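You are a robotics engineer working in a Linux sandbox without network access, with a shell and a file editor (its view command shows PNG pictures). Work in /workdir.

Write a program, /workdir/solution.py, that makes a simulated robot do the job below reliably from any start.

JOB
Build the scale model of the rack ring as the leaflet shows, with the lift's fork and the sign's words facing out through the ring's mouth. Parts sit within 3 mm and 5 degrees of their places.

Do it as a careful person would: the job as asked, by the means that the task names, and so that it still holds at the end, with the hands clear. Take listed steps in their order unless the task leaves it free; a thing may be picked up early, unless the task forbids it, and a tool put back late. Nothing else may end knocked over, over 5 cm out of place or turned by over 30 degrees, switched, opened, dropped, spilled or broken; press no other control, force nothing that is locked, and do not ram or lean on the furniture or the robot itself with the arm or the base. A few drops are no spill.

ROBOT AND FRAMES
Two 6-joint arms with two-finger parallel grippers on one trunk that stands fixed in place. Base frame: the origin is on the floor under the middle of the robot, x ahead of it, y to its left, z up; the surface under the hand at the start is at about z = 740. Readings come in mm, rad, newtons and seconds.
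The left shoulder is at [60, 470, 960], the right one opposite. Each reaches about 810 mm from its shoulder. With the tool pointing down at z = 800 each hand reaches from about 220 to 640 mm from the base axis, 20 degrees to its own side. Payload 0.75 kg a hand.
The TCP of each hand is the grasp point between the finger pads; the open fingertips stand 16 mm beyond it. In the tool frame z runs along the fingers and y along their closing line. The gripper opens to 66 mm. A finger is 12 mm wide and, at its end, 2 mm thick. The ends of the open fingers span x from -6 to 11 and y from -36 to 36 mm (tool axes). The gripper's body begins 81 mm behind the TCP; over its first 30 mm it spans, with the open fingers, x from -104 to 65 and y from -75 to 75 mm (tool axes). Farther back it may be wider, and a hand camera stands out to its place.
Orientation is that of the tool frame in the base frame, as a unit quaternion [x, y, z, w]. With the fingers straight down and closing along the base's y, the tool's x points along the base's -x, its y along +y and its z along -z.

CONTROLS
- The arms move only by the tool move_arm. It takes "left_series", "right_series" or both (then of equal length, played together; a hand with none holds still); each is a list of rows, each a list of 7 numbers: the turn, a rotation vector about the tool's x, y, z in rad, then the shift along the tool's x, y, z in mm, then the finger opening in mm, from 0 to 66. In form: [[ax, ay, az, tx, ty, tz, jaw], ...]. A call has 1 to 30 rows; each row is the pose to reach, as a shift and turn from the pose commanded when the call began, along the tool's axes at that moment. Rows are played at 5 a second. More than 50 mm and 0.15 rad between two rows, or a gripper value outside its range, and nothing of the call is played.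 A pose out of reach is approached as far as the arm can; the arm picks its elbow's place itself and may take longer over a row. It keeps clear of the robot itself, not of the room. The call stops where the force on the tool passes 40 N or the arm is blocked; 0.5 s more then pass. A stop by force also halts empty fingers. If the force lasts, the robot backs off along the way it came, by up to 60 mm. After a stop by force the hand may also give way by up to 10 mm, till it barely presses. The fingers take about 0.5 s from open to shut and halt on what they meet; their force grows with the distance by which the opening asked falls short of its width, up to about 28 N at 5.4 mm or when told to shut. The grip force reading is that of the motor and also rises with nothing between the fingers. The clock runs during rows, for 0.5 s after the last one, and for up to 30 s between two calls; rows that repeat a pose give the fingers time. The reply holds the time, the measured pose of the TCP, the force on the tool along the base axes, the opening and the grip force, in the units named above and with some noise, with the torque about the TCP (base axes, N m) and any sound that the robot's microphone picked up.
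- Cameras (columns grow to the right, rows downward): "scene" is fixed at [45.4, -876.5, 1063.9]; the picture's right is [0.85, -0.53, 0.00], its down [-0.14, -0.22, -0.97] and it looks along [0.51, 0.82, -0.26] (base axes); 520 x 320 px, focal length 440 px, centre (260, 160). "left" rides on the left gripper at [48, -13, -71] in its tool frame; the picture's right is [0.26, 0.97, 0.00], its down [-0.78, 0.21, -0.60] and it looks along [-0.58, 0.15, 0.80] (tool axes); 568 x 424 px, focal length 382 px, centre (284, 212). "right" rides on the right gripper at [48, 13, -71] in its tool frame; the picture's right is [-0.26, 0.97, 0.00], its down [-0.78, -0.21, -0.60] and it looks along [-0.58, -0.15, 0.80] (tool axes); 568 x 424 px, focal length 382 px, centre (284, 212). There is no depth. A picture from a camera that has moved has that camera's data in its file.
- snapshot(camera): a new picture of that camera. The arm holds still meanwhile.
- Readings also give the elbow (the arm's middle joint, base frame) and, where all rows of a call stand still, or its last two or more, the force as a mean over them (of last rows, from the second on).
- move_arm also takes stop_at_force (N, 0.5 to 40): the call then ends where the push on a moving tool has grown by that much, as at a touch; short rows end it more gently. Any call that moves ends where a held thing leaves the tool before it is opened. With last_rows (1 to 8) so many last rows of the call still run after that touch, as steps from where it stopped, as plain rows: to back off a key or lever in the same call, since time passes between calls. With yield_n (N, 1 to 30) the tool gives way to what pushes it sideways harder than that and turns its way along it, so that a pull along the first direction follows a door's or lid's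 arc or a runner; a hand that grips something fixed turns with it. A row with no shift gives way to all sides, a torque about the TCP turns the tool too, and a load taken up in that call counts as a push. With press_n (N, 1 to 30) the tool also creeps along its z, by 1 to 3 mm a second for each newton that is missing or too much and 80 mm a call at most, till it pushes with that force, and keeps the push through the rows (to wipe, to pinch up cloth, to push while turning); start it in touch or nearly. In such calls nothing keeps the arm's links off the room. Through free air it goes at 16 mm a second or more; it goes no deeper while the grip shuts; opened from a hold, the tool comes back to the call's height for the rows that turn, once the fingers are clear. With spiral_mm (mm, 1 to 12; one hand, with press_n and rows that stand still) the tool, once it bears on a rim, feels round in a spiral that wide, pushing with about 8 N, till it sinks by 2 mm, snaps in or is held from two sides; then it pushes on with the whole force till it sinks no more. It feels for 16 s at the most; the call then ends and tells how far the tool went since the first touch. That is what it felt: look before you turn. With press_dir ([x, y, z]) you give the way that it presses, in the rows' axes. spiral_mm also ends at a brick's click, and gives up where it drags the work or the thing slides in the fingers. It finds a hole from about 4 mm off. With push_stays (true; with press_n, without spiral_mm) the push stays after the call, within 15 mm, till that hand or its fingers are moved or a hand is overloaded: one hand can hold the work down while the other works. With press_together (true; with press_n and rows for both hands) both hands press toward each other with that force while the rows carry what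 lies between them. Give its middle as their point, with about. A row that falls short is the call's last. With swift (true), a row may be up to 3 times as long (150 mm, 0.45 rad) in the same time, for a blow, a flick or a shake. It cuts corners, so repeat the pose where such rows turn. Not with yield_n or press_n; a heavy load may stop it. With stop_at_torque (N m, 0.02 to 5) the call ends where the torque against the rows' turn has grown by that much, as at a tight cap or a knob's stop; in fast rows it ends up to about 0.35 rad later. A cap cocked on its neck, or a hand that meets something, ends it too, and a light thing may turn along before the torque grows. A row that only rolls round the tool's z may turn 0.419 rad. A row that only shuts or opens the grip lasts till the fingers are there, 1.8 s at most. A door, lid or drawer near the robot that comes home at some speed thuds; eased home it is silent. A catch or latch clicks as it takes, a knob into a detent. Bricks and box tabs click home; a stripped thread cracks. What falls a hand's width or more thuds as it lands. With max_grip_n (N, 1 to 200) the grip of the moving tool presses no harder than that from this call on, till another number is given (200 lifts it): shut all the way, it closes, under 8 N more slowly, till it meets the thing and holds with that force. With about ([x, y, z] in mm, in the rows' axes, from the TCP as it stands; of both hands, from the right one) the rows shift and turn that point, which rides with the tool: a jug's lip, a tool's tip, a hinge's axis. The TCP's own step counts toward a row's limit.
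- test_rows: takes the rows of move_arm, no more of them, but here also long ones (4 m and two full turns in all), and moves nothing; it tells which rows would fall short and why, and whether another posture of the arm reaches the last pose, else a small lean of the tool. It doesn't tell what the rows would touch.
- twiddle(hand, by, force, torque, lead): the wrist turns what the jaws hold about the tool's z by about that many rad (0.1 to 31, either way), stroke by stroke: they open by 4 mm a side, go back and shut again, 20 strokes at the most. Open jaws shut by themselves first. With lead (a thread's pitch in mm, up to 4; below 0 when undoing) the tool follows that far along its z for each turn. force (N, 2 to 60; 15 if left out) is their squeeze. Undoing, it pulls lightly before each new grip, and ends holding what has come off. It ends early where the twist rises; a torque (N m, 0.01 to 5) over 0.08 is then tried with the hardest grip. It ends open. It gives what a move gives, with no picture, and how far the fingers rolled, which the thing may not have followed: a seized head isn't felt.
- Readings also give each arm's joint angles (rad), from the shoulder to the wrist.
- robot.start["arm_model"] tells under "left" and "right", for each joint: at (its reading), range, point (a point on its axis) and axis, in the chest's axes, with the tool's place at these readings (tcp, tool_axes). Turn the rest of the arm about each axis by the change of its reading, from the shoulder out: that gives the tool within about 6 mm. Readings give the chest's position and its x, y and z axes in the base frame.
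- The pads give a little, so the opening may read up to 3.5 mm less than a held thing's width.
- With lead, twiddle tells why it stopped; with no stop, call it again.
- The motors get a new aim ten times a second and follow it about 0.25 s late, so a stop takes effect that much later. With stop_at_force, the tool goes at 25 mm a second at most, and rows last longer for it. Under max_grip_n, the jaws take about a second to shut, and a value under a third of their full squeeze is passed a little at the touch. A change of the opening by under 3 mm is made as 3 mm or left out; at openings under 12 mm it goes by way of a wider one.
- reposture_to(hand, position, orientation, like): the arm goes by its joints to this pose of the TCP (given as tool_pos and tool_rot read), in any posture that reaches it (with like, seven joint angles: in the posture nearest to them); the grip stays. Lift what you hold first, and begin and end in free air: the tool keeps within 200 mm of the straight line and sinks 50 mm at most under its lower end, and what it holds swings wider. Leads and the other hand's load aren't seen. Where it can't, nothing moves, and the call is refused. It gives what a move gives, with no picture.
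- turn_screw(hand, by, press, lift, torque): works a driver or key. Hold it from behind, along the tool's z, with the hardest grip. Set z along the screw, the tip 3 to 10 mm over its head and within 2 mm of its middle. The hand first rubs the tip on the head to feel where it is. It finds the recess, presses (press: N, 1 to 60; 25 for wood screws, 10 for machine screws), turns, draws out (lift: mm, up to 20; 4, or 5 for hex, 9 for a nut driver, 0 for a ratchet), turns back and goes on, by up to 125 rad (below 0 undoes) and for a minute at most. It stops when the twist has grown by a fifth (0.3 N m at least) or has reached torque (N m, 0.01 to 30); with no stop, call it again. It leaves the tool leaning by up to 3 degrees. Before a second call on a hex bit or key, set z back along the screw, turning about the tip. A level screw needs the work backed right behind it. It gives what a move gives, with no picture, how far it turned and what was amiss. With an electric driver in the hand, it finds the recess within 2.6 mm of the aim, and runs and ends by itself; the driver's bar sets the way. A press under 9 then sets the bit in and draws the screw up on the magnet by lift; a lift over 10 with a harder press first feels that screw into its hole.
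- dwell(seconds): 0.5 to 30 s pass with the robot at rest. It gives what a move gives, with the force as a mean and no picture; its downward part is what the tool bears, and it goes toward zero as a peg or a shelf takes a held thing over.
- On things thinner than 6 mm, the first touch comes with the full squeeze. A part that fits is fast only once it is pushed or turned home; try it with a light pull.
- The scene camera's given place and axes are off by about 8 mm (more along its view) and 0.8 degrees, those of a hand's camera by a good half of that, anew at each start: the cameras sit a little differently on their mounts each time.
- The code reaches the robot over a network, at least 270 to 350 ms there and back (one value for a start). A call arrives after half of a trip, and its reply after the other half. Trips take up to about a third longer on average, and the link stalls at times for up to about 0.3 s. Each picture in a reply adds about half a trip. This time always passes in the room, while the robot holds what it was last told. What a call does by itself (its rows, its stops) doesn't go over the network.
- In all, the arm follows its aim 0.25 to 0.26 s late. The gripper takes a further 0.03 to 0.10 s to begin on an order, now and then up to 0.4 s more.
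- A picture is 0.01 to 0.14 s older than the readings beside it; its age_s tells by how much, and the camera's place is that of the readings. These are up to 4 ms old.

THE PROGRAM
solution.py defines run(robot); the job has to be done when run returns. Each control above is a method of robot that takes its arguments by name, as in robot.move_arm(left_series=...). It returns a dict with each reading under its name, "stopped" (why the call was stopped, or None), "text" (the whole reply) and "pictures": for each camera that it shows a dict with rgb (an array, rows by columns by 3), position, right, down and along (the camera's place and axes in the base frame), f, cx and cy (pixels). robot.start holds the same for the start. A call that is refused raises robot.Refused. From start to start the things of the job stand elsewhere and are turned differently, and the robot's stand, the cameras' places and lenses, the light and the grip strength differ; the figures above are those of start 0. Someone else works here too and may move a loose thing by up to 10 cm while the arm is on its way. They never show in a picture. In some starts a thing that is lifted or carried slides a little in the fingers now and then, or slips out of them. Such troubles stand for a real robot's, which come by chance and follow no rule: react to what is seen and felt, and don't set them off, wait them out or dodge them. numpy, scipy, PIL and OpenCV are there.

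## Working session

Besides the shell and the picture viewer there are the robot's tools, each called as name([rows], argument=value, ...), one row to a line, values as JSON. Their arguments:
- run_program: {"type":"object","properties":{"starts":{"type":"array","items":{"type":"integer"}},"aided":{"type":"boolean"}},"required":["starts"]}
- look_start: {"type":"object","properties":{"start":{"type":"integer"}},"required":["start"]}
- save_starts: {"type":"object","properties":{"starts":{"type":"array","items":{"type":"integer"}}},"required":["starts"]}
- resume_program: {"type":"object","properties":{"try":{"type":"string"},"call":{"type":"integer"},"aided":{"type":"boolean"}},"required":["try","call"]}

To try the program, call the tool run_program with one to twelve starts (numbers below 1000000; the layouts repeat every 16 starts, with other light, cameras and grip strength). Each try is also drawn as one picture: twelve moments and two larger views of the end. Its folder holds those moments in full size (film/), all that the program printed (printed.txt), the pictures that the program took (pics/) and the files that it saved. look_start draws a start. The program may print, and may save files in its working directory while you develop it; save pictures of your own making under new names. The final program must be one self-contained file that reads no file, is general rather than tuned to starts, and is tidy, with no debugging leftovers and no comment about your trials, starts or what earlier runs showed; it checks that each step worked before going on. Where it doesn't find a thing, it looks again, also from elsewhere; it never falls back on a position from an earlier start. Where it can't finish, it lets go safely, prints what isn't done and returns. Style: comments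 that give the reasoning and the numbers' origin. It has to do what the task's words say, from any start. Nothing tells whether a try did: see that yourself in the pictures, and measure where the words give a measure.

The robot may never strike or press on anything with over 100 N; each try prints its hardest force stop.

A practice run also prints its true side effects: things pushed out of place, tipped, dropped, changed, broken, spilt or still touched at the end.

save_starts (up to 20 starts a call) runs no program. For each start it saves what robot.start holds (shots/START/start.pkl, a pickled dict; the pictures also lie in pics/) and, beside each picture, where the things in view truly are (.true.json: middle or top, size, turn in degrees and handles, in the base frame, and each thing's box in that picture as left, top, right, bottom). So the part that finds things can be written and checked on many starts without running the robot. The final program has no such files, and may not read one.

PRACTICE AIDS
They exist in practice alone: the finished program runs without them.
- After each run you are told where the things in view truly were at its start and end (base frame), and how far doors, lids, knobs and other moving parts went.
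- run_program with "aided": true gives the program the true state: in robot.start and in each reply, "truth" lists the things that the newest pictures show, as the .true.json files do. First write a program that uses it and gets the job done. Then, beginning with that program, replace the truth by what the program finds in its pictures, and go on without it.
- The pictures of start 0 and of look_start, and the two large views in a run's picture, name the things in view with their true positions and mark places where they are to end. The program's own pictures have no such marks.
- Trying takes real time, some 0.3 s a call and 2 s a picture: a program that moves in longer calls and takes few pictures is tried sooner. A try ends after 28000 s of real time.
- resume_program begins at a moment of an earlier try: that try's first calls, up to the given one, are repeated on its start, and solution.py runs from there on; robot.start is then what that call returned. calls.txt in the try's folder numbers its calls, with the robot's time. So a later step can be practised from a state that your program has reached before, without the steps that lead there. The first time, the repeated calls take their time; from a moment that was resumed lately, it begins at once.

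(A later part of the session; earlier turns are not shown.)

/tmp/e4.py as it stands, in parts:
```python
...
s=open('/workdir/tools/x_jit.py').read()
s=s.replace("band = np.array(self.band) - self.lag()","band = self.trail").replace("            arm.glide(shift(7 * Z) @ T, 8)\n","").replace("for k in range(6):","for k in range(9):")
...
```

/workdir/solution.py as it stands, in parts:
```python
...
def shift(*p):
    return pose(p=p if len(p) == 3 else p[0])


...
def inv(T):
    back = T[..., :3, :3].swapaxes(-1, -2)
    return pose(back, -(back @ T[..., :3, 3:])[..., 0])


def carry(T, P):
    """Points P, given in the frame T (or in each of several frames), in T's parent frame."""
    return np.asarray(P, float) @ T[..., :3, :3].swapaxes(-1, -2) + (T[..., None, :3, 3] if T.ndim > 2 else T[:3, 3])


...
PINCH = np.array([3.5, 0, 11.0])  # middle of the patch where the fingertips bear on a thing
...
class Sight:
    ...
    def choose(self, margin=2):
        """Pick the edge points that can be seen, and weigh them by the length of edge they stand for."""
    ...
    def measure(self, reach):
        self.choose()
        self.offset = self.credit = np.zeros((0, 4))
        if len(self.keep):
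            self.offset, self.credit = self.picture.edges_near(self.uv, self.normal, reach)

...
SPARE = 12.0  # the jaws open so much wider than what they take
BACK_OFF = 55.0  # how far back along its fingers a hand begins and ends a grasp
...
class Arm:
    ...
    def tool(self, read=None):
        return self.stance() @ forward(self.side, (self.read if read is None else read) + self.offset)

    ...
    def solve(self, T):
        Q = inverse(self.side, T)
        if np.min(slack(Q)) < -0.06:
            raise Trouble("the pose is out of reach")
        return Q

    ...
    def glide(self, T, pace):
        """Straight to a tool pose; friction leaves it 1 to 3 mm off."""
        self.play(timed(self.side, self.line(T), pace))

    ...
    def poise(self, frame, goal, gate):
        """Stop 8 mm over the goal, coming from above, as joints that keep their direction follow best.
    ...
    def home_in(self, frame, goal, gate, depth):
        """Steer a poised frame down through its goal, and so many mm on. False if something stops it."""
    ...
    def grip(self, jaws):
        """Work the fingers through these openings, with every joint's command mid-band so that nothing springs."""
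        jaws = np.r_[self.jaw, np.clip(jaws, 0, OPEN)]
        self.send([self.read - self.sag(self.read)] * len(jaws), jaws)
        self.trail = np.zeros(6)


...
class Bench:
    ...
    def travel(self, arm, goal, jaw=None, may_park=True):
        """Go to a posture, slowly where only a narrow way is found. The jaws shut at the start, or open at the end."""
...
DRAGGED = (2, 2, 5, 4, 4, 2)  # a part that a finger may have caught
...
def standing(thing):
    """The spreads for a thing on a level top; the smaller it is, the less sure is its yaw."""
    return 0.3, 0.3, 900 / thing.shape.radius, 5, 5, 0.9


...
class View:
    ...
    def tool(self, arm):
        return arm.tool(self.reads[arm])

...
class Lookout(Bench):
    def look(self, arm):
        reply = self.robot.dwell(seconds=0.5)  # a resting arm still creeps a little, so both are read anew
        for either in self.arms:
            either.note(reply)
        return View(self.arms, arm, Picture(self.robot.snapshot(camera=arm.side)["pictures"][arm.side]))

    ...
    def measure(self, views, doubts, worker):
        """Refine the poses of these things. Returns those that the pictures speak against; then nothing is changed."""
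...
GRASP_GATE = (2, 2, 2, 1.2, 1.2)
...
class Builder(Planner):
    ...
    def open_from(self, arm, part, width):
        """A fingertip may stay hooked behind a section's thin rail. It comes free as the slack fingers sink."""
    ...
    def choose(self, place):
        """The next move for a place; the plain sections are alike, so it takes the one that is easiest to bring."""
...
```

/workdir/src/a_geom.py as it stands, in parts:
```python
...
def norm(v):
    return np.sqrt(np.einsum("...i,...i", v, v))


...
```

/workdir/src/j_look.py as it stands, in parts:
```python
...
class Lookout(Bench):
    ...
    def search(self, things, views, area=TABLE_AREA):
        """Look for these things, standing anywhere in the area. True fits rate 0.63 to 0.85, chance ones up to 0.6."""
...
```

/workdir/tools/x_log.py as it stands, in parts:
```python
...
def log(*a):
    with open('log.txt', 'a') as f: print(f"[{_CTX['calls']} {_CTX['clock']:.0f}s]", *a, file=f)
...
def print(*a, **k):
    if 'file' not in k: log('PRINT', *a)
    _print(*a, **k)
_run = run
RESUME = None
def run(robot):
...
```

```bash
cd /workdir; cat src/d_parts.py; cat tools/rep.py; cat /tmp/t71.py; cat tools/mk.sh
```

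```text
# ======================================================================================
# The kit. Outer sizes are nominal, details are measured from close-up pictures (to about 0.1 mm).
# Each part's origin is the middle of its underside. The ring's mouth is the board's -y.
# ======================================================================================

DECK = 12.0  # the board's top above the table
FIELDS = {"green": -30, "right": 30, "back": 90, "left": 150, "red": 210}  # degrees round the stud
PEG_RADIUS, PIN_RADIUS = 119.45, 105.2  # of the circles that pegs and top pins stand on
PEGS = np.vstack([arc(PEG_RADIUS, a - 10, a + 10, 1) for a in FIELDS.values()])
RACK_RADIUS, RACK_HEIGHT = 100.7, 108.0  # ring's centre to a section's origin; top of its caps
BAYS, BAY_IN, BAY_OUT = (-20, 0, 20), 93.0, 117.4
SOCKET_DEPTH, COLLAR_TOP, SLEEVE_AT, TRAY_AT, TRAY_FLOOR, SLOT_DEPTH = 15.0, 38.0, 22.1, -14.0, 3.0, 6.8
HOLDER_PLATE, HOLDER_SIGN_AT = 4.0, 62.0


def board_shape():
    s = Shape(4.0)
    s.prism(square(280), 2, DECK, (0.2, 0.3, 1))
    for name, a in FIELDS.items():
        outer, inner = (at_height(arc(r, a - 29.06, a + 29.06, 8), DECK) for r in (132.45, 80.07))
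        s.curve(outer)
        s.curve(inner)
        s.line(outer[0], inner[0])
        s.line(outer[-1], inner[-1])
        if name in ("red", "green"):
            s.patches[name] = at_height(arc(100, a - 22, a + 22, 5), DECK)
    s.spacing = 1.5
    for at in PEGS:
        s.prism(at + circle(2.42, 12), DECK, DECK + 6, (0.5, 0.5, 0), rounded=True)
    s.prism(square(11.8), DECK, DECK + 5.3, (1, 0.5, 0.5))
    s.prism(square(11.8), DECK + 5.3, DECK + 7.05, (0, 0, 1), top=square(10.3))
    return s.done()


def bay_frame(angle):
    """A frame at the ring's centre, seen from a rack section, whose y runs through this bay."""
    return shift(0, -RACK_RADIUS, 0) @ turn(Z * angle * DEG)


@functools.cache
def rack_shape(colour, pin_bay=None):
    s = Shape(2.0)
    outer, inner = (arc(r, 90 - 29.35, 90 + 29.35, 6) - [0, RACK_RADIUS] for r in (128.4, 84.0))
    for k in (0, 2, 4):
        s.prism(np.r_[outer[k:k + 3], inner[k:k + 3:2]], 0, 2.8, (0, 0, 0))
    for z, weight in ((2.8, 1), (0, 0.3)):
        s.curve(at_height(outer, z), weight)
        s.curve(at_height(inner, z), weight)
        for k in (0, -1):
            s.line(np.r_[outer[k], z], np.r_[inner[k], z], weight)
    for at in arc(PEG_RADIUS, 80, 100, 1) - [0, RACK_RADIUS]:
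        s.loop(at_height(at + circle(2.8, 12), 2.8), 0.5)
    for a in BAYS:
        s.prism(rect(-15.25, 15.25, BAY_IN, BAY_OUT), 2.8, RACK_HEIGHT, (0, 0.4, 1), place=bay_frame(a))
        s.prism(rect(-10, 10, BAY_IN - 8, BAY_IN), 8, 103, (0, 0, 0), place=bay_frame(a))  # bins jut out here
    if pin_bay:
        s.spacing, at = 1.2, bay_frame(pin_bay) @ shift(0, PIN_RADIUS, 0)
        s.prism(circle(1.88, 12), RACK_HEIGHT, RACK_HEIGHT + 10, (1, 1, 0), place=at, rounded=True)
    rim = np.r_[arc(123.5, 64, 74, 2), arc(123.5, 86, 94, 2), arc(123.5, 106, 116, 2), arc(88, 65, 115, 6)]
    s.patches[colour] = at_height(rim - [0, RACK_RADIUS], 2.8)
    return s.done()


def pedestal_shape():
    s = Shape(1.2)
    s.prism(circle(21), 0, 2.8, (0.3, 0, 1))
    s.prism(circle(14.9), 2.8, 26.1, (0.3, 1, 1), rounded=True)
    s.loop(at_height(square(12.25), 26.1))
    return s.done()


def mast_shape():
    s = Shape(1.2)
    s.prism(square(8.2), 0, 3, (0.5, 0.5, 0.5), top=square(12.2))
    s.prism(square(12.2), 3, 34.5, (0, 1, 0))
    s.prism(square(18.05), 34.5, 37.8, (1, 0.5, 1))
    s.prism(square(12.2), 37.8, 85, (0.5, 1, 1))
    s.prism(square(12.2), 85, 88, (0, 0.3, 0.7), top=square(8.2))
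    return s.done()


def fork_shape():
    s = Shape(1.2)
    s.prism(square(19.8) + [0, SLEEVE_AT], 0, 18, (0.6, 1, 1))
    s.loop(at_height(square(12.5) + [0, SLEEVE_AT], 18))
    s.prism(rect(-13, 13, 4, 12.1), 0, 2.8, (0.5, 0, 1))
    s.prism(rect(-13, 13, -32, 4), 0, 7.55, (0.6, 0.6, 1))
    s.loop(at_height(rect(-10.75, 10.75, -29.75, 1.75), 7.55))
    return s.done()


def bin_shape():
    s = Shape(1.2)
    s.prism(rect(-8.5, 8.5, -13.6, 13.6), 0, 16.4, top=rect(-9.95, 9.95, -15, 15), rounded=True)
    s.loop(at_height(rect(-8.4, 8.4, -13.45, 13.45), 16.4), 0.5)
    s.patches["blue"] = grid((-5, 5), (-9, 0, 9), [16.5])
    return s.done()


def beam_shape():
    s = Shape(2.0)
    s.prism(rect(-75.5, 75.5, -11.05, 11.05), 0, 8.9, (0.6, 0.6, 1))
    s.loop(at_height(rect(-40.85, 40.85, -1.87, 1.87), 8.9))
    s.spacing = 1.0
    for x in (-67.55, 67.55):
        s.loop(at_height(circle(2.78, 12) + [x, 0], 8.9))
    return s.done()


def sign_shape():
    """The words are on the -y face."""
    s = Shape(1.5)
    s.prism(rect(-40, 40, -1.48, 1.48), 0, 31.9)
    return s.done()


def holder_shape():
    """The screwed-down plate that holds the mast (at its origin) and the sign."""
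    s = Shape(3.0)
    s.prism(rect(-49.9, 49.9, -16.8, 73), 0, HOLDER_PLATE, (0.3, 0, 1))
    s.prism(square(21.7), HOLDER_PLATE, 17.6)
    s.prism(rect(-34.7, 34.7, -6.75, 6.75) + [0, HOLDER_SIGN_AT], HOLDER_PLATE, 11.2, (0.5, 0.5, 0.5))
    return s.done()


def leaflet_shape():
    """A card that leans back at 60 degrees. A fit may take its printed frame for its edge, hence the plumper body."""
    s = Shape(8.0, 12)
    side = np.array([[-96.5, 0], [96.5, 0], [56.5, 265]])
    s.body(*(np.c_[[x] * 3, side + [[-10, 0], [0, 0], [-5, 8]]] for x in (-218, 218)), (0, 0, 0))
    s.loop(np.array([[-210, *side[0]], [210, *side[0]], [210, *side[2]], [-210, *side[2]]]))
    return s.done()


# ======================================================================================
# The hand, in the tool's frame: outer sizes from the task, the rest measured from pictures
# ======================================================================================

PINCH = np.array([3.5, 0, 11.0])  # middle of the patch where the fingertips bear on a thing


def finger_shape(sign):
    """The finger on the side of that sign, as it stands with the jaws shut."""
    def ring(z, x0, x1, y0, y1):
        return at_height(rect(x0, x1, y0, y1) * [1, sign], z)

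    s = Shape(1.5)
    tip, middle = ring(14.85, -1.17, 8.84, -0.05, 1.58), ring(-30, -17.0, 17.3, 4.96, 22.98)
    middle[0, 1] = 4.35 * sign
    s.body(tip, middle, (0, 0, 0))
    for a, b, weight in ((tip[0], tip[1], 1), (tip[0], middle[0], 1), (tip[1], middle[1], 0.5), (tip[2], middle[2], 1)):
        s.line(a, b, weight)
    s.body(middle, ring(-60, -27.5, 21, 7.8, 28), (0, 0, 0))
    s.body(ring(-60, -27.5, 21, 7.8, 28), ring(-81, -20, 20, 7.5, 28), (0, 0, 0))
    knuckle = circle(10, 12) + [16.7, -48]
    s.body(*(np.c_[knuckle[:, 0], [y * sign] * 12, knuckle[:, 1]] for y in (7.2, 28)), (0, 0, 0))
    return s.done()


def palm_shape(side):
    s = Shape(50.0)
    s.prism(rect(-24, 24, -75, 75), -101, -76)
    s.prism(rect(-28, 28, -25, 25), -215, -101)
    s.prism(rect(-105, -40, -23, 23), -135, -102)
    s.prism(square(20) + [54, 15 * SENSE[side]], -90, -70)
    return s.done()


def hand_balls(side, jaw):
    """The hand as balls (x, y, z, radius), for keeping clear of things."""
    finger = [(x, y, z, r) for z, y, r, xs in (
        (13.6, 1, 1.6, (0.3, 3.8, 7.3)), (10, 2.2, 2.3, (-0.6, 3.5, 7.6)), (5, 3.6, 3.3, (-1.5, 3, 7.5)),
        (-1, 5.4, 4.5, (-2.5, 2.5, 7.5)), (-8, 7.5, 6, (-4, 2, 8)), (-17, 10, 8, (-6, 1, 8)),
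        (-28, 13.5, 10.5, (-8, 0, 8)), (-43, 17, 12, (-11, 2, 16)), (-57, 18, 13, (-16, 0, 14)),
        (-73, 18, 14, (-10, 10))) for x in xs]
    finger = np.array(finger) + [0, jaw / 2, 0, 0]
    rail = grid((-9, 9), np.linspace(-63, 63, 7), [-90], [18])
    rest = [(54, 15 * SENSE[side], -80, 15), (34, 9 * SENSE[side], -86, 10), (-42, 0, -118, 18)]
    return np.vstack([finger, finger * [1, -1, 1, 1], rail, rest, grid((-66, -88), (-9, 9), [-118], [22]),
                      grid([0], [0], (-130, -165, -200), [38])])


FINGERS = {sign: finger_shape(sign) for sign in (1, -1)}
PALMS = {side: palm_shape(side) for side in SHOULDER}


# offline replay of a logged measure call
exec(open('/workdir/tools/dev.py').read())
import json
_h=open('/workdir/tools/x_log.py').read(); exec(_h[_h.index('def state_of'):_h.index('class Tap')])
_U=np.r_[[1/DEG]*3,1,1,1]
class _R: pass
_B={}
def bench(run):
    if run not in _B:
        r=_R(); r.start=load(f'/workdir/runs/{run}/start.pkl'); _B[run]=Builder(r)
    return _B[run]
def picture(run,index):
    fs=sorted((f for f in glob.glob(f'/workdir/runs/{run}/pics/*.png') if not os.path.basename(f).startswith('000_')),key=lambda f:int(os.path.basename(f).split('_')[0]))
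    last=open(f'/workdir/runs/{run}/log.txt').read().split()
    f=fs[index-1-int(last[-2])] if last[-1]=='pictures' else fs[index-1]; j=json.load(open(f[:-3]+'json')); j['rgb']=cv2.imread(f)[...,::-1]
    return Picture(j)
def unpack(run,b,packed):
    arms={a.side:a for a in b.arms}; views=[]
    for side,index,reads,widths in packed:
        v=View(b.arms,arms[side],picture(run,index))
        v.reads={a:(a.read if np.array_equal(a.read,reads[s]) else reads[s]) for s,a in arms.items()}; v.widths={a:widths[s] for s,a in arms.items()}; views.append(v)
    return views
def replay(run,n):
    m=load(f'/workdir/runs/{run}/m_{n:03d}.pkl'); b=bench(run); restore(b,m['state'])
    doubts={b.things[k]:v for k,v in m['doubts'].items()}
    return b,unpack(run,b,m['views']),doubts,next(a for a in b.arms if a.side==m['worker'])
def show(run,ns,scale=1.5,cols=2,name='view/a.png'):
    ims=[]
    for n in ns:
        b,views,doubts,w=replay(run,n); got={}
        keep=Scene.keep; sup=support
        init=Scene.__init__
        def spy(self,*a,**k): init(self,*a,**k); got['scene']=self
        Scene.__init__=spy
        amiss=b.measure(views,doubts,w); Scene.__init__=init
        ss=got['scene'].sights(views,doubts)
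        for v in views:
            own=[s for s in ss if s.view is v]
            im=draw(own,scale) if own else cv2.resize(v.picture.rgb,None,fx=scale,fy=scale)
            cv2.putText(im,f'm{n} {v.arm.side} '+str([t.name for t in amiss]),(5,18),0,0.6,(255,255,0),2); ims.append(im)
    sheet(ims,cols,name)
if __name__=='__main__' and len(sys.argv)>2 and sys.argv[0].endswith('rep.py'): show(sys.argv[1],list(map(int,sys.argv[2:])))
exec(open('/workdir/tools/rep.py').read().split("if __name__")[0])
run=sys.argv[1]; ims=[]
for n in map(int,sys.argv[2:]):
    b,views,doubts,w=replay(run,n); v=views[-1]
    uv=v.picture.project(carry(inv(w.mount),PINCH)); im=cv2.resize(v.picture.rgb,None,fx=2,fy=2,interpolation=cv2.INTER_CUBIC)
    im=cv2.getRectSubPix(im,(600,400),tuple(uv*2+[0,-40])); cv2.putText(im,f'm{n}',(5,20),0,0.7,(255,0,0),2); ims.append(im)
sheet(ims,2)
#!/bin/bash
# builds solution.py from the sources, plus any extra files given
cd /workdir; cat src/*.py "$@" > solution.py; python -c "import ast;ast.parse(open('/workdir/solution.py').read())"
```

```bash
cd /workdir; export OMP_NUM_THREADS=1 OPENBLAS_NUM_THREADS=1; python /tmp/t71.py 043_start49 102 103 104 105 106 107; grep -n "ADVANCE green" runs/043_start49/log.txt; awk '/ADVANCE green/{f=1} f' runs/043_start49/log.txt | head -75 | cut -c1-200 | grep -v creep
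```

```text
608:[738 1222s] ======== ADVANCE green
678:[828 1379s] ======== ADVANCE green
[738 1222s] ======== ADVANCE green
[738 1222s] PICK green-footed rack section right cost 0.5 lean 23 at [ 658.06 -401.66  740.95] spot None
[739 1227s]   travel right to [ 630.06 -398.46  897.65] miss [-0.11  0.28 -0.04 -0.44 -1.94  0.36] width 43.2
[741 1228s] m96  green-fo 184/0.85 [-0.27 -0.19  0.28  1.19 -1.44 -0.2 ]
[742 1231s]   glide miss [ 0.1  -0.15  0.19 -0.08  0.16  1.59]
[744 1232s] m97  green-fo 183/0.80 192/0.85 [-0.01  0.    0.12 -0.02  0.37  0.19]
[745 1235s]   glide miss [ 0.02  0.04  0.06 -0.84 -0.31 -0.5 ]
[746 1236s]   glide miss [ 0.23 -0.62 -0.06  0.79  0.07  0.89]
[747 1237s]    slide [-0. -0. -2.] -> [-0.07  0.09 -1.79] F [1.0, 0.0, 2.2] z 855.5
[747 1237s]   poised [ 0.35 -0.6  -0.08  0.76  0.37  9.18]
[751 1243s]   grip [37.4 31.4 25.4  0.   0. ] width 29.6 force 26.7 moved [ 0.15 -0.34  0.03  1.09  0.12  0.47]
[752 1245s]   glide miss [ 0.08  0.68 -0.11 -1.73  0.32 -5.2 ]
[754 1247s] m98  green-fo 165/0.80 [ 0.16 -0.42  0.51  1.71 -0.55  0.57]
[754 1247s] INSERT green-footed rack section green
[755 1253s]   travel left to [ 330.45  398.9  1011.77] miss [-0.2  -0.37 -0.1   0.45 -0.6   1.77] width 36.4
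[756 1261s]   travel right to [ 413.15 -148.85  895.57] miss [-0.18  0.5  -0.12 -1.25 -0.8  -1.15] width 29.6
[758 1262s] m99  board 57/0.81 [-0.35 -0.02  0.27 -0.04 -0.95  0.65] | green-fo 171/0.77 [-0.13  0.18  0.11 -0.39 -0.21 -0.02]
[759 1268s]   travel left to [320.41  84.25 990.32] miss [ 0.39 -0.03  0.1  -0.38 -0.21 -1.  ] width 66.0
[765 1273s] m100  board 192/0.54 54/0.84 [ 0.13 -0.08 -0.12  0.23 -0.35  0.43] | green-fo 83/0.57 172/0.79 [-0.06 -0.1   0.    0.19 -0.11  0.05]
[766 1277s]   glide miss [ 0.2   0.11 -0.01  0.14  0.84 -0.39]
[767 1278s]   glide miss [ 0.13  0.07  0.1  -1.33 -0.24 -0.93]
[771 1282s] m101  board 164/0.76 74/0.86 [ 0.17  0.05 -0.02 -0.36  0.44 -0.16] | green-fo 76/0.63 173/0.77 [-0.09 -0.11 -0.01  0.22 -0.18  0.02]
[772 1284s]   glide miss [-0.36  0.26  0.15 -0.82  0.01 -2.69]
[773 1286s]   glide miss [ 0.35 -0.    0.13 -0.51  1.32  0.49]
[774 1287s]    slide [-0. -0. -2.] -> [ 0.26 -0.48 -1.87] F [-0.4, 0.3, 1.9] z 767.9
[774 1287s]   poised [-0.23 -0.22  0.13  1.02 -1.04  8.52]
[778 1290s] m102  board 166/0.67 76/0.85 [-0.04  0.05  0.03  0.28 -0.31 -0.24] | green-fo 79/0.66 173/0.76 [-0.03  0.11  0.06 -0.21 -0.06 -0.01]
[784 1298s]    slide [ 0.02  0.02 -4.34] -> [ 0.49  0.39 -3.6 ] F [-3.1, -2.8, 1.4] z 752.8
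[785 1299s]    slide [-0.  0. -2.] -> [ 0.14  0.12 -0.01] F [-4.6, -4.4, 4.4] z 752.8
[786 1300s]    slide [-0. -0. -2.] -> [ 0.29  0.85 -0.22] F [-6.6, -3.9, 6.3] z 752.6
[787 1301s]    slide [-0.63 -0.96 -2.  ] -> [ 0.97  1.69 -0.  ] F [-4.6, -1.2, 6.5] z 752.6
[787 1301s]   lowered to 0.2964052445751122
[788 1303s]   grip [34.2 34.2 34.2] width 34.4 force 0.1 moved [ 0.09 -0.05  0.07  0.01  0.57  0.12]
[789 1304s]   glide miss [ 0.29 -0.13  0.13  0.49  1.24  2.28]
[790 1306s]   glide miss [ 0.13 -0.02  0.09  0.22  0.44  2.09]
[792 1307s] m103  green-fo 183/0.76 [-2.1   1.03 -0.15 -2.59 -3.46  0.4 ]
[793 1310s]   grip [43.4 43.4] width 43.6 force 0.0 moved [ 0.17 -0.07  0.08  0.19  0.59 -0.14]
[795 1311s] m104  green-fo 166/0.73 [-0.14 -0.02  0.   -2.04 -3.66 -0.59]
[796 1314s]   grip [34.2 34.2 34.2] width 35.2 force 0.8 moved [ 0.07 -0.06 -0.07  0.02  0.07  0.58]
[797 1315s]   glide miss [ 0.12 -0.18  0.17  0.62  0.61  3.42]
[798 1316s]   glide miss [-0.01 -0.08  0.09  0.04 -0.    3.42]
[799 1317s]   glide miss [ 0.01 -0.01  0.03  0.01  0.07  3.52]
[801 1318s] m105  green-fo 181/0.79 [-0.31  0.19  0.08  2.48  3.68  0.78]
[802 1321s]   grip [43.4 43.4] width 43.2 force 0.1 moved [ 0.27 -0.13  0.09  0.47  0.93  0.28]
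[804 1322s] m106  green-fo 170/0.72 [-0.51  0.1   0.04 -1.9  -3.38 -0.15]
[805 1325s]   glide miss [-0.08 -0.04  0.15 -0.95  0.52 -1.21]
[809 1328s] m107 AMISS ['green-footed rack section'] board 167/0.67 149/0.73 [0. 0. 0. 0. 0. 0.] | green-fo 115/0.16 158/0.23 [0. 0. 0. 0. 0. 0.]
[810 1337s]   travel right to [ 330.85 -398.58 1011.77] miss [ 0.1  -0.13 -0.04  0.85  0.92  1.77] width 43.2
[811 1340s]   travel left to [353.05 -24.32 939.02] miss [-0.2  -0.13 -0.19 -1.46 -1.27  0.75] width 66.0
[814 1346s]   travel right to [ 432.67 -232.05  894.36] miss [-0.14 -0.15 -0.01 -0.44 -0.34  0.51] width 66.0
[816 1347s] m108 AMISS ['green-footed rack section'] board 119/0.58 132/0.76 [0. 0. 0. 0. 0. 0.] | green-fo 178/0.19 295/0.29 [0. 0. 0. 0. 0. 0.]
[817 1354s]   travel left to [ 270.88 -164.81  894.04] miss [-0.23 -0.01 -0.   -0.09 -0.22  2.36] width 66.0
[820 1359s]   travel right to [ 364.73 -183.37  966.44] miss [ 0.4  -0.07 -0.12  1.45  0.69 -0.07] width 66.0
[822 1360s] m109  board 123/0.70 136/0.62 127/0.54 246/0.78 [ 0.03 -0.11 -0.27 -0.66  0.23  0.44] | green-fo 197/0.31 305/0.40 230/0.49 239/0.69 [-8.07  3.73 -2.22 -3.57 -4.05  6.24]
[822 1360s] SITS green-footed rack section False [ -5.12 -10.67  -1.86   7.6   -3.96   6.81]
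[823 1373s]   travel left to [521.15 -53.87 919.03] miss [-0.29 -0.19  0.13  1.71  1.23  2.62] width 66.0
[826 1378s]   travel right to [ 387.65 -111.94  913.4 ] miss [-0.2  -0.02 -0.32  0.26  0.46  0.42] width 66.0
[828 1379s] m110  board 119/0.73 110/0.72 116/0.54 228/0.83 83/0.86 122/0.85 [ 0.13  0.12  0.2  -0.14  0.13 -0.15] | green-fo 187/0.61 306/0.68 213/0.62 242/0.76 240/0.79 278/0.76 [-3.38  2.67 -0.48 -
[828 1379s] SITS green-footed rack section False [ -7.62 -14.23  -2.47  12.5   -8.91   8.31]
[828 1379s] PRINT The green-footed rack section isn't in its place.
[828 1379s] ======== ADVANCE green
[828 1379s] PICK green-footed rack section right cost 1.2 lean 23 at [ 423.16 -145.91  760.52] spot None
[829 1390s]   travel left to [ 329.28  401.19 1011.72] miss [ 0.1  -0.07  0.11 -0.72  1.69  1.72] width 66.0
[830 1396s]   travel right to [420.22 -93.8  912.19] miss [ 0.   -0.1  -0.17 -0.2   0.27  1.55] width 43.2
[832 1398s] m111  green-fo 186/0.85 [-0.56  0.35  0.02  0.04 -0.97  0.06]
```

View /workdir/view/a.png

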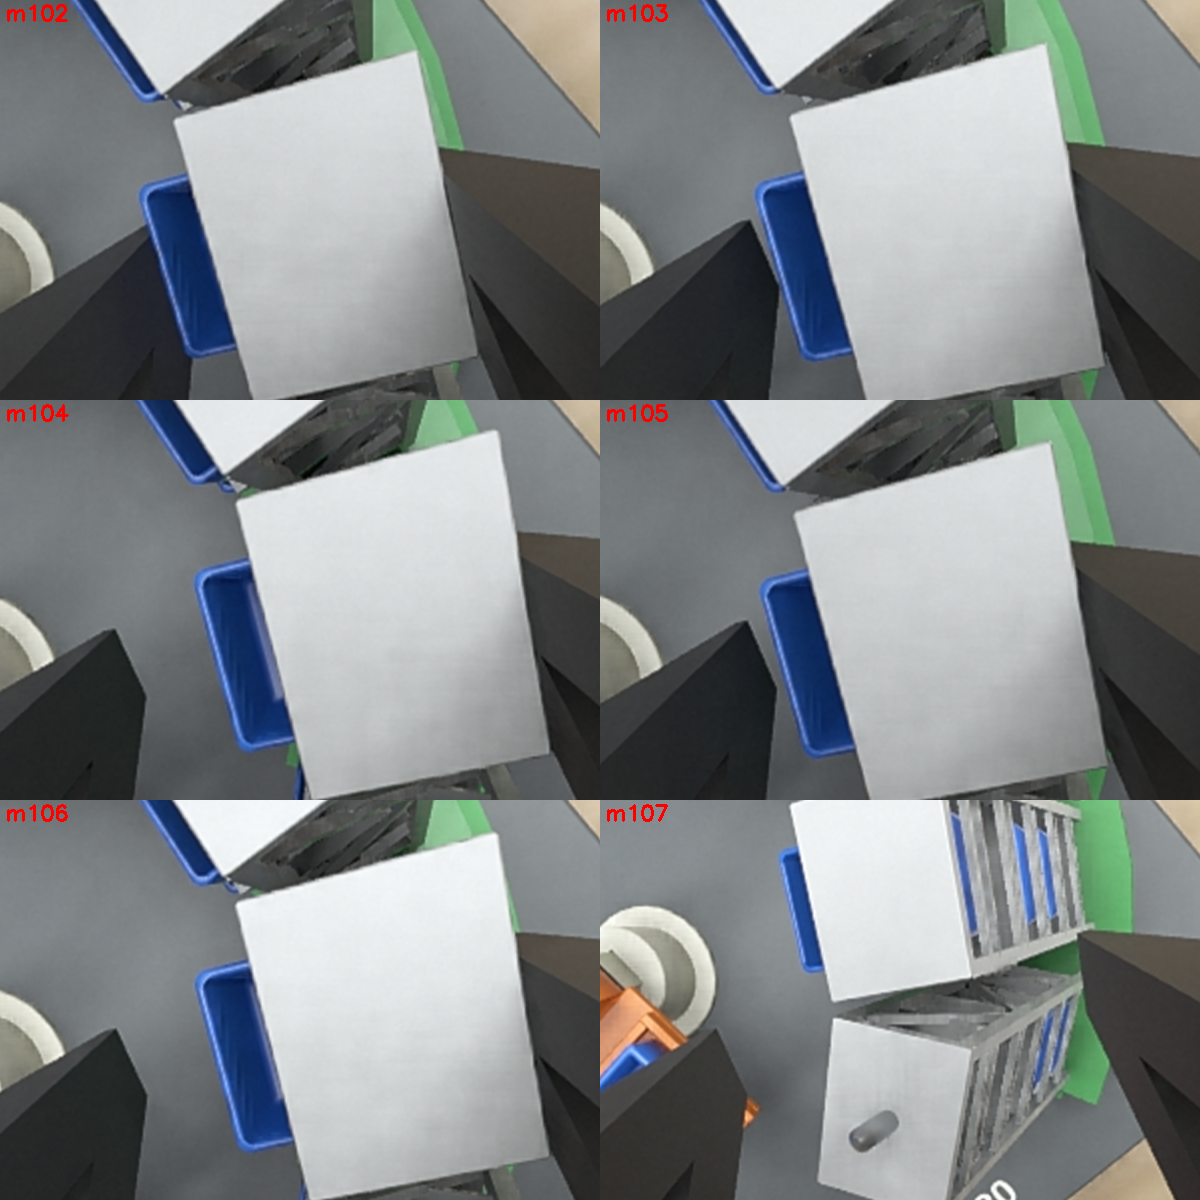

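```bash
cd /workdir; grep -l max_grip -r tools keep src /tmp/*.py 2>/dev/null | head -20; cat /tmp/t67.py; ls runs | tail -40 | tr '\n' ' '
```

```text
# replay the two looks of each open_from with the DRAGGED doubts
exec(open('/workdir/tools/rep.py').read().split("if __name__")[0])
import re,time
for run in sys.argv[1:]:
    L=[l for l in open(f'/workdir/runs/{run}/log.txt') if re.search(r'\] +(grip|m\d+|PICK|INSERT|SET)',l)]
    for i,l in enumerate(L[:-3]):
        if re.search(r'grip \[([0-9.]+) +\1 +\1 *\]',l) and 'grip' in L[i+2]:
            n=[int(re.search(r'\] m(\d+)',L[i+k]).group(1)) for k in (1,3)]
            b,views,doubts,w=replay(run,n[0]); p=list(doubts)[0]; pin=carry(inv(p.T)@w.tool(),PINCH); t0=time.time(); T0=p.T
            a0=b.measure(views,{p:DRAGGED},w); T1=p.T; s1=carry(p.T,pin)
            b,views,doubts,w=replay(run,n[1]); p.move_to(T1); a1=b.measure(views,{p:DRAGGED},w)
            print(run[4:],n,'seated' if p.base else 'loose',bool(a0),bool(a1),gap(T1,T0)*_U,carry(p.T,pin)-s1,'%.1f'%norm(carry(p.T,pin)-s1),'old AMISS' if 'AMISS' in L[i+1]+L[i+3] else '',flush=True)
029_start4 030_start4 031_start4 032_start4 033_start17 033_start24 033_start25 033_start26 033_start27 033_start28 033_start30 033_start31 034_start28 035_start28 036_start28 037_start28 038_start28 039_start28 040_start24 041_start24 042_start32 042_start33 042_start34 042_start35 042_start36 042_start37 042_start38 042_start39 042_start40 042_start44 042_start45 042_start46 043_start48 043_start49 043_start50 043_start51 043_start52 043_start53 043_start54 043_start55 
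```

```bash
cd /workdir; cat > /tmp/t80.py <<'E'
import re,glob,numpy as np
for run in sorted(glob.glob('runs/04[23]_*')):
    L=[l for l in open(run+'/log.txt') if re.search(r'\] +(grip|m\d+|PICK|INSERT|SET|glide|lowered)',l)]
    out=[]
    for i,l in enumerate(L):
        if 'PICK' in l: lean=re.search(r'lean (\d+)',l).group(1); name=l.split('PICK ')[1][:5]; w=None; n=0
        if 'grip [' in l and ' 0.   0. ]' in l: w=float(re.search(r'width ([\d.]+)',l).group(1))
        if re.search(r'grip \[([0-9.]+) +\1 +\1 *\]',l):
            n+=1
            ms=[x for x in L[i+1:i+9] if re.search(r'\] m\d+',x)][:2]
            k=0
            while 'glide' in L[i+1+k]: k+=1
            d=[np.array(re.search(r'\[([-\d. e]+)\]\s*$',m).group(1).split(),float) for m in ms]
            out.append(f"{name}:{lean}:{w:.0f}:g{k}:{np.linalg.norm(d[0][3:5]):.1f}/{np.linalg.norm(d[1][3:5]):.1f}"+('*' if n>1 else ''))
    print(run[5:],' '.join(out))
E
python /tmp/t80.py
```

```text
042_start32 
042_start33 
042_start34 green:15:30:g1:0.7/0.2 plain:8:29:g1:0.8/0.3 plain:38:30:g2:3.8/0.0 plain:60:22:g1:1.2/0.3 plain:60:23:g3:1.9/0.2* plain:23:30:g1:0.6/0.1 plain:30:30:g1:3.8/0.7 red-f:15:21:g1:4.0/0.3 red-f:15:23:g1:1.0/0.3* green:30:22:g1:2.6/4.4 green:30:22:g3:3.7/5.1* green:30:22:g3:6.5/4.4* green:30:23:g1:0.7/2.1*
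042_start35 plain:38:22:g1:2.8/0.0 plain:38:23:g1:1.2/0.6* plain:30:30:g2:2.9/0.2 plain:8:29:g1:1.5/0.3 red-f:0:20:g1:2.1/0.0 red-f:0:23:g1:1.7/0.2* green:30:22:g2:3.4/0.0 green:30:23:g1:5.9/0.2*
042_start36 plain:38:22:g2:2.2/0.2 plain:38:23:g1:1.0/0.3* plain:45:22:g2:10.0/0.0 plain:45:23:g1:1.3/0.4* plain:30:30:g1:3.7/0.2 red-f:23:30:g1:1.9/0.4 green:0:29:g1:1.6/0.3
042_start37 plain:38:29:g1:2.4/0.8 plain:23:29:g2:0.3/0.2 plain:45:26:g1:0.0/0.0 plain:38:30:g2:0.3/0.4 red-f:23:22:g1:2.7/0.0 red-f:23:23:g1:1.8/0.2* red-f:23:21:g1:2.4/0.0 red-f:23:23:g1:1.2/0.4* green:15:29:g2:5.4/0.6
042_start38 plain:8:29:g1:1.0/0.2 plain:23:29:g1:2.4/0.2 plain:30:22:g1:3.7/0.5 plain:30:23:g1:2.7/0.2* plain:15:30:g1:3.6/1.2 red-f:8:21:g1:1.5/0.0 red-f:8:23:g2:2.2/0.2* green:8:29:g1:0.8/0.2
042_start39 plain:8:29:g2:1.2/0.2 plain:38:30:g2:4.0/0.4 plain:0:29:g1:0.4/0.2 plain:60:22:g1:0.0/2.5 plain:60:22:g3:0.7/0.0* plain:15:30:g1:0.9/0.5 plain:60:22:g1:1.7/0.7 plain:60:23:g2:2.3/0.4* plain:8:30:g1:0.9/0.3 plain:30:30:g2:1.9/0.0 red-f:15:21:g1:3.3/0.2 red-f:15:23:g1:1.9/0.2* green:45:28:g1:2.7/0.2
042_start40 
042_start44 
042_start45 
042_start46 plain:30:30:g1:1.2/0.4 plain:23:30:g2:3.2/0.3 plain:0:29:g1:0.8/0.2 plain:38:22:g1:3.7/2.8 plain:38:22:g3:1.9/4.7* plain:38:22:g3:3.1/5.1* plain:38:24:g1:1.6/0.2* plain:45:23:g2:9.9/3.4 plain:45:23:g2:1.7/2.8* plain:45:23:g3:1.3/0.7* plain:45:24:g2:0.6/0.4* red-f:23:22:g1:3.1/0.2 red-f:23:24:g2:0.5/0.2* red-f:30:22:g2:3.2/0.7 red-f:30:24:g2:2.1/0.1* green:15:29:g1:1.5/0.2
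043_start48 plain:30:30:g1:2.7/0.1 plain:8:29:g1:1.0/4.4 plain:8:29:g1:6.7/1.0* plain:23:30:g2:2.9/0.1 plain:8:29:g2:0.8/0.2 plain:30:30:g1:3.1/0.5 red-f:38:24:g1:2.9/0.6 green:23:30:g2:2.0/0.4
043_start49 plain:23:30:g2:0.4/0.1 plain:23:30:g1:5.2/0.4 plain:0:29:g1:0.9/0.7 plain:60:23:g2:3.9/1.0 plain:38:23:g1:1.5/0.3 plain:38:30:g2:1.9/0.4 red-f:15:23:g1:0.8/0.5 green:23:30:g2:4.3/4.2 green:23:30:g3:4.4/3.9* green:23:30:g2:3.2/0.4
043_start50 green:15:29:g1:1.8/0.2 plain:15:29:g1:1.2/0.1 plain:38:30:g3:0.1/0.2 plain:60:23:g1:1.8/0.3 plain:23:30:g1:0.6/0.5 plain:30:30:g2:4.1/0.4 red-f:15:23:g2:0.5/0.1 green:30:23:g2:0.5/0.2
043_start51 plain:38:22:g1:1.7/0.2 plain:38:23:g1:2.0/0.6* plain:30:29:g1:0.8/3.8 plain:8:29:g2:2.9/0.1 red-f:0:23:g1:1.0/0.3 green:30:23:g1:0.2/0.2
043_start52 plain:38:23:g1:2.9/0.6 plain:45:22:g2:2.8/3.5 plain:45:22:g3:7.7/9.5* plain:45:22:g3:10.0/10.1* plain:45:23:g2:1.3/0.2* plain:30:29:g2:3.4/0.1 red-f:23:29:g2:3.2/0.6 green:0:29:g1:1.1/0.2
043_start53 plain:30:30:g2:2.8/0.2 plain:23:30:g1:1.5/0.2 plain:45:24:g1:3.5/0.2 red-f:23:24:g1:0.7/0.4 green:15:29:g2:1.9/0.4
043_start54 plain:8:29:g1:1.5/0.2 plain:23:30:g1:1.1/0.1 plain:30:24:g1:4.4/0.2 plain:15:30:g2:2.3/0.7 red-f:8:24:g1:0.9/0.2 green:8:29:g1:1.2/0.4
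043_start55 plain:8:29:g1:1.4/0.2 plain:38:30:g1:5.2/0.3 plain:8:29:g1:0.5/0.2 plain:60:22:g2:1.3/3.9 plain:60:22:g3:9.0/6.7* plain:60:22:g3:8.9/4.4* plain:60:23:g1:2.2/0.8 plain:60:23:g1:1.7/4.3* plain:60:23:g1:5.0/0.1* plain:8:29:g1:2.4/0.1 plain:30:30:g3:2.3/0.1 red-f:15:23:g1:0.4/0.2 green:45:23:g1:3.0/0.2
```

```bash
cd /workdir; cat src/k_plan.py | sed -n 1,152p; sed -n 735,742p runs/043_start49/calls.txt | cut -c1-200
```

```text
# ======================================================================================
# Choosing an arm and a grasp, and a spot to change them where no grasp serves from start to finish
# ======================================================================================

LIFT = 45.0
DETOUR = 5.0  # setting a part down and taking it anew costs as much as so much awkwardness
Move = collections.namedtuple("Move", "cost part arm grasp width spot alike", defaults=[None] * 6)


def cheapest(moves):
    return min(moves, key=lambda move: move.cost, default=Move(np.inf))


def way_down(part, T, seated):
    """The poses that a part passes through on its way down to T, or up from it."""
    offsets = np.vstack([part.entry if seated else Z * LIFT, np.zeros(3)])
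    return T[..., None, :, :] @ shift(offsets)


def hand_postures(arm, way, grasps):
    """Postures by stage and grasp: along a part's way down, and with the empty hand backing off from it."""
    tools = way[..., None, :, :] @ grasps
    backed = tools[..., -1:, :, :, :] @ shift(np.outer([0.3, 0.6, 1], -BACK_OFF * Z))[:, None]
    return inverse(arm.side, np.concatenate([tools, backed], -4))


def stretch(Q, fine=False):
    """Per grasp, the awkwardness of coming near the joints' limits, and of working with a straight elbow.

    Commands reach the motors in steps of about 1 mm, which jolt a straight arm's joints the most."""
    free, jolt = slack(Q).min(-2), 0.58 / np.sin((Q[..., -4, :, 2] - 0.2) / 2)
    limits = ((0.25 - free).clip(0) / 0.2) ** 2 + 300 * (0.02 - free).clip(0)
    return np.where(free > -0.02, limits + (0.8 if fine else 0.25) * (jolt ** 2 - 1).clip(0), np.inf)


def swing(A, B, grasps):
    """Per arm and grasp, the awkwardness of carrying a part from A to B: a wrist that goes the long way round may tip it."""
    turns = np.array([np.abs(inverse(side, A @ grasps) - inverse(side, B @ grasps)).max(-1) for side in SHOULDER])
    return np.nan_to_num(turns) ** 3 / 25


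class Planner(Lookout):
    def awkwardness(self, part, T, seated, grasps, widths, wanted=None):
        """Per arm and grasp, the cost of holding a part at T; infinite where it can't be done."""
        on_board = seated or T[2, 3] > TABLE + DECK - 3
        near = [thing for thing in self.obstacles(part) if not (on_board and thing is self.board)]
        way, costs = way_down(part, T, seated), []
        if seated and any(gaps_to(thing.shape, thing.T, carry(way, part.dots), 0).min() < 3 for thing in near if not thing.base):
            return np.full((2, len(grasps)), np.inf)
        for k, arm in enumerate(self.arms):
            Q = hand_postures(arm, way, grasps)
            cost = stretch(Q, seated) + (0 if wanted is None else np.where(np.isfinite(wanted[k]), 0, np.inf))
            for width in np.unique(widths):
                some = np.flatnonzero(np.isfinite(cost) & (widths == width))
                if len(some):
                    postures = Q[:, some].reshape(-1, 6)
                    room, low = (clearance(arm.side, postures, width + SPARE, things, table=table).reshape(len(Q), -1).min(0)
                                 for things, table in ((near, False), ([self.board], True)))
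                    cost[some] += np.where((room > 2.5) & (low > 0.8), ((12 - room).clip(0) / 6) ** 2, np.inf)
            costs.append(cost)
        return np.array(costs)

    def spots(self, part):
        """Free places to stand a part on: the table, or the board between its pegs."""
        rows = grid(np.arange(*TABLE_AREA[:2], 20), np.arange(*TABLE_AREA[2:], 20), np.arange(0, 360 / part.turns, 15) * DEG)
        rows = rows[self.rng.random(len(rows)) < np.where(norm(rows[:, :2] - self.board.T[:2, 3]) < 150, 1, 0.12)]
        T = pose(spin(2, rows[:, 2]), at_height(rows[:, :2], TABLE))
        foot = part.dots[part.dots[:, 2] < 5][::2]
        on_board = np.abs(carry(inv(self.board.T) @ T, 0.6 * foot)[..., :2]).max((1, 2)) < 135
        on_table = (carry(T, foot)[..., :2] @ self.table_top[:, :2].T + self.table_top[:, 2]).max((1, 2)) < 0
        on_table &= gaps_to(self.board.shape, self.board.T, carry(T, foot), 0) > 15
        studs = carry(self.board.T, at_height(np.vstack([PEGS, square(8)]), 1.5))
        on_board &= part.shape.distance(carry(inv(T), studs)).min(1) > 9
        T[on_board, 2, 3] += DECK
        T = T[on_board | on_table]
        for thing in self.obstacles(part, self.board):
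            T = T[gaps_to(thing.shape, thing.T, carry(T, part.dots[::2]), 0) > 12]
        return T

    def plan(self, part):
        """The next move toward the part's place: its cost, the arm, the grasp and its width, and where it leads.

        That is a spot or, in the part's own frame, the one of its alike turns that is to lie on its seat."""
        move = self.plan_among(part, part.drawbacks < ASKEW)
        return move if move.cost < ASKEW else self.plan_among(part, part.drawbacks < np.inf)

    def choices(self, part, allowed):
        """Grasps, their widths and drawbacks, and per arm the cost of beginning with each. A present hold comes first."""
        grasps, widths, drawbacks = part.grasps[allowed], part.widths[allowed], part.drawbacks[allowed]
        holder = self.holder_of(part)
        if not holder:
            return grasps, widths, drawbacks, drawbacks + self.awkwardness(part, part.T, bool(part.base), grasps, widths)
        first = np.full((2, len(grasps) + 1), np.inf)
        first[self.arms.index(holder), 0] = 0
        return np.r_[[inv(holder.hold)], grasps], np.r_[holder.span, widths], np.r_[ASKEW * holder.shaky, drawbacks], first

    def plan_among(self, part, allowed):
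        grasps, widths, drawbacks, first = self.choices(part, allowed)
        turns = part.alike()
        seats = self.board.T @ seat_of(part.place) @ inv(np.array(turns))
        ends = np.array([self.awkwardness(part, seat, True, grasps, widths) for seat in seats])
        ends[..., drawbacks >= ASKEW] += ASKEW  # such a hold may yet twist, so it is better changed before fine work
        direct = first + ends + [swing(part.T, seat, grasps) for seat in seats]
        way, k, g = np.unravel_index(direct.argmin(), direct.shape)
        best = Move(direct.min(), part, self.arms[k], grasps[g], widths[g], None, turns[way])
        toll = DETOUR * (1 if part.steady else 6)
        if best.cost > toll + 1:
            ends += drawbacks + toll
            ends[..., :bool(self.holder_of(part))] = np.inf
            best = cheapest([best, *self.detours(part, self.spots(part), grasps, widths, first, ends, seats)])
        return best

    def detours(self, part, spots, grasps, widths, first, ends, seats):
        """Moves to the spots where one of the first grasps can hand over to one that serves for one of the seats."""
        hope, last = np.zeros(len(spots)), ends.min(0)
        for costs in (first, last):
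            least = np.full(len(spots), np.inf)
            for k, (arm, cost) in enumerate(zip(self.arms, costs)):
                for g in np.argsort(cost)[:min(24, np.isfinite(cost).sum())]:
                    Q = hand_postures(arm, way_down(part, spots, False), grasps[g:g + 1])
                    carrying = swing(part.T, spots, grasps[g])[k] if costs is first else 0
                    least = np.minimum(least, cost[g] + stretch(Q)[:, 0] + carrying)
            spots, hope = spots[np.isfinite(least)], (hope + least)[np.isfinite(least)]
        best = np.inf
        for s in np.argsort(hope + self.rng.uniform(0, 1, len(hope)))[:150]:
            if hope[s] < best - 0.5:
                here = self.awkwardness(part, spots[s], False, grasps, widths, np.minimum(first, last))
                there = first + here + swing(part.T, spots[s], grasps)
                k, g = np.unravel_index(there.argmin(), there.shape)
                cost = there.min() + (here + ends + [swing(spots[s], seat, grasps) for seat in seats]).min()
                best = min(best, cost)
                yield Move(cost, part, self.arms[k], grasps[g], widths[g], spots[s])

    def aside(self, part, spots):
        """The move that stands a part on one of these spots, where it can be taken again."""
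        grasps, widths, drawbacks, first = self.choices(part, part.drawbacks < ASKEW)
        return cheapest(self.detours(part, spots, grasps, widths, first, np.tile(drawbacks, (1, 2, 1)), [part.T]))

    def clearing(self, part):
        """Where a loose part is in this one's way, the move that stands it elsewhere on the table."""
        loose = [thing for thing in self.obstacles(part) if isinstance(thing, Part) and not thing.base and thing.steady]
        for other in loose:
            T, other.T = other.T, None
            move = self.plan(part)
            other.T = T
            if np.isfinite(move.cost):
                poses = np.array([part.T, self.board.T @ seat_of(part.place) if move.spot is None else move.spot])
                taken = np.vstack([carry(poses, part.dots).reshape(-1, 3), carry(poses[0] @ move.grasp, np.outer(range(-400, 0, 20), Z))])
                spots = self.spots(other)
                yield self.aside(other, spots[(spots[:, 2, 3] == TABLE) & (cKDTree(taken[:, :2]).query(spots[:, :2, 3])[0] > 170)])


735 1219.6 s dwell
736 1220.0 s snapshot
737 1221.6 s dwell
738 1222.0 s snapshot
739 1227.0 s move_arm
740 1228.4 s dwell
741 1228.8 s snapshot
742 1231.1 s move_arm
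```

```bash
cd /workdir; cat > tools/x_hook.py <<'E'

TRIALS = [(12, 0), (12, 2), (12, 4), (12, 5.5), (18, 0), (18, 2), (18, 4), (18, 5.5), (200, 0), (200, 2), (200, 4), (200, 5.5)]
class Lim:
    def __init__(s, r): s.r, s.n = r, 200
    def __getattr__(s, k): return getattr(s.r, k)
    def move_arm(s, **k): return s.r.move_arm(max_grip_n=s.n, **k)
def _exp(self):
    move = self.choose('green'); part, arm = move.part, move.arm
    arm.robot = lim = Lim(arm.robot)
    start = part.T @ move.grasp @ shift(-BACK_OFF * Z)
    self.travel(arm, arm.solve(start), move.width + SPARE)
    self.measure([self.look(arm)], {part: standing(part)}, arm)
    for lim.n, dz in TRIALS:
        arm.glide(shift(5 * Z) @ part.T @ move.grasp @ shift(-24 * Z), 10)
        if self.measure([self.look(arm)], {part: standing(part)}, arm): print('lost'); return
        aim = shift(PINCH), shift(dz * Z) @ part.T @ move.grasp @ shift(PINCH), GRASP_GATE
        arm.poise(*aim); arm.home_in(*aim, 0)
        w = move.width
        arm.grip([w + 6, w, w - 6, 0, 0, 0, 0, 0]); got = arm.width; F = _CTX['reply'][arm.side + '_finger_force']
        arm.grip([0, 0, 0])
        pinched = carry(inv(part.T) @ arm.tool(), PINCH)
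        def seen(): return np.nan if self.measure([self.look(arm)], {part: DRAGGED}, arm) else carry(part.T, pinched)
        arm.grip([arm.width + 5] * 3); a = seen()
        arm.grip([w + SPARE] * 2); b = seen()
        print('TRIAL', lim.n, dz, 'width', got, 'F', F, 'pinch z %.1f' % pinched[2], 'moved %.1f' % np.linalg.norm(b - a))
        if np.linalg.norm(b - a) > 2.5:
            arm.grip([w + 2] * 3); self.open_from(arm, part, w)
Builder.build = _exp
Builder.retire = lambda self: None
E
tools/mk.sh tools/x_log.py tools/x_hook.py; sed -i "s#^RESUME = None#RESUME = '/workdir/runs/043_start49/cp_738_green.pkl'#" solution.py
```

```text
(no output)
```

resume_program(try="043_start49", call=738)

```text
start 49: the program ran to its end; ended at 1545 s after 235 calls; force stops 0; side effects: none; picture: runs/044_start49/film.png
truly, at the start (base frame, mm): model board middle [483.0, -40.0, 750.0], turned -90.0 degrees; red footed rack section middle [459.0, 390.0, 800.0], turned 104.0 degrees; rack section middle [381.0, 197.0, 794.0], turned 159.0 degrees; rack section middle [523.0, 181.0, 794.0], turned -86.0 degrees; rack section middle [668.0, 302.0, 794.0], turned 103.0 degrees; green footed rack section middle [662.0, -394.0, 800.0], turned 167.0 degrees; model pedestal middle [476.0, -268.0, 753.0], turned 25.0 degrees; model lift mast middle [557.0, -280.0, 788.0], turned -90.0 degrees; model lift fork middle [381.0, -249.0, 749.0], turned 141.0 degrees; model bin middle [670.0, -149.0, 748.0], turned 164.0 degrees; model tie beam middle [400.0, -421.0, 744.0], turned -34.0 degrees; model sign middle [619.0, -280.0, 760.0], turned -90.0 degrees
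truly, at the end (base frame, mm): model board middle [483.0, -40.0, 750.0], turned -90.0 degrees; red footed rack section middle [433.0, 47.0, 812.0], turned 30.0 degrees; rack section middle [583.0, -41.0, 806.0], turned -90.0 degrees; rack section middle [532.0, -127.0, 806.0], turned -150.0 degrees; rack section middle [532.0, 47.0, 806.0], turned -30.0 degrees; green footed rack section middle [668.0, -394.0, 800.0], turned 165.0 degrees; model pedestal middle [483.0, -40.0, 765.0], turned 90.0 degrees; model lift mast middle [481.0, -40.0, 807.0], turned -90.0 degrees; model lift fork middle [459.0, -40.0, 809.0], turned -90.0 degrees; model bin middle [445.0, -39.0, 809.0], turned -90.0 degrees; model tie beam middle [400.0, -421.0, 744.0], turned -34.0 degrees; model sign middle [619.0, -280.0, 760.0], turned -90.0 degrees
TRIAL 12 0 width 30.0 F 10.0 pinch z 96.1 moved 0.3
TRIAL 12 2 width 31.2 F 10.4 pinch z 99.3 moved 0.1
TRIAL 12 4 width 30.8 F 10.0 pinch z 100.2 moved 0.2
TRIAL 12 5.5 width 30.8 F 10.0 pinch z 101.3 moved 0.1
TRIAL 18 0 width 29.2 F 16.5 pinch z 94.5 moved 0.2
TRIAL 18 2 width 30.8 F 15.3 pinch z 99.1 moved 0.3
TRIAL 18 4 width 30.8 F 16.0 pinch z 99.6 moved 0.1
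TRIAL 18 5.5 width 30.8 F 16.3 pinch z 102.6 moved 0.1
TRIAL 200 0 width 29.6 F 26.9 pinch z 97.1 moved 0.0
TRIAL 200 2 width 30.4 F 25.6 pinch z 99.1 moved 0.3
TRIAL 200 4 width 30.4 F 26.0 pinch z 100.8 moved 0.1
TRIAL 200 5.5 width 30.4 F 26.2 pinch z 102.3 moved 0.3
The model is built.
```

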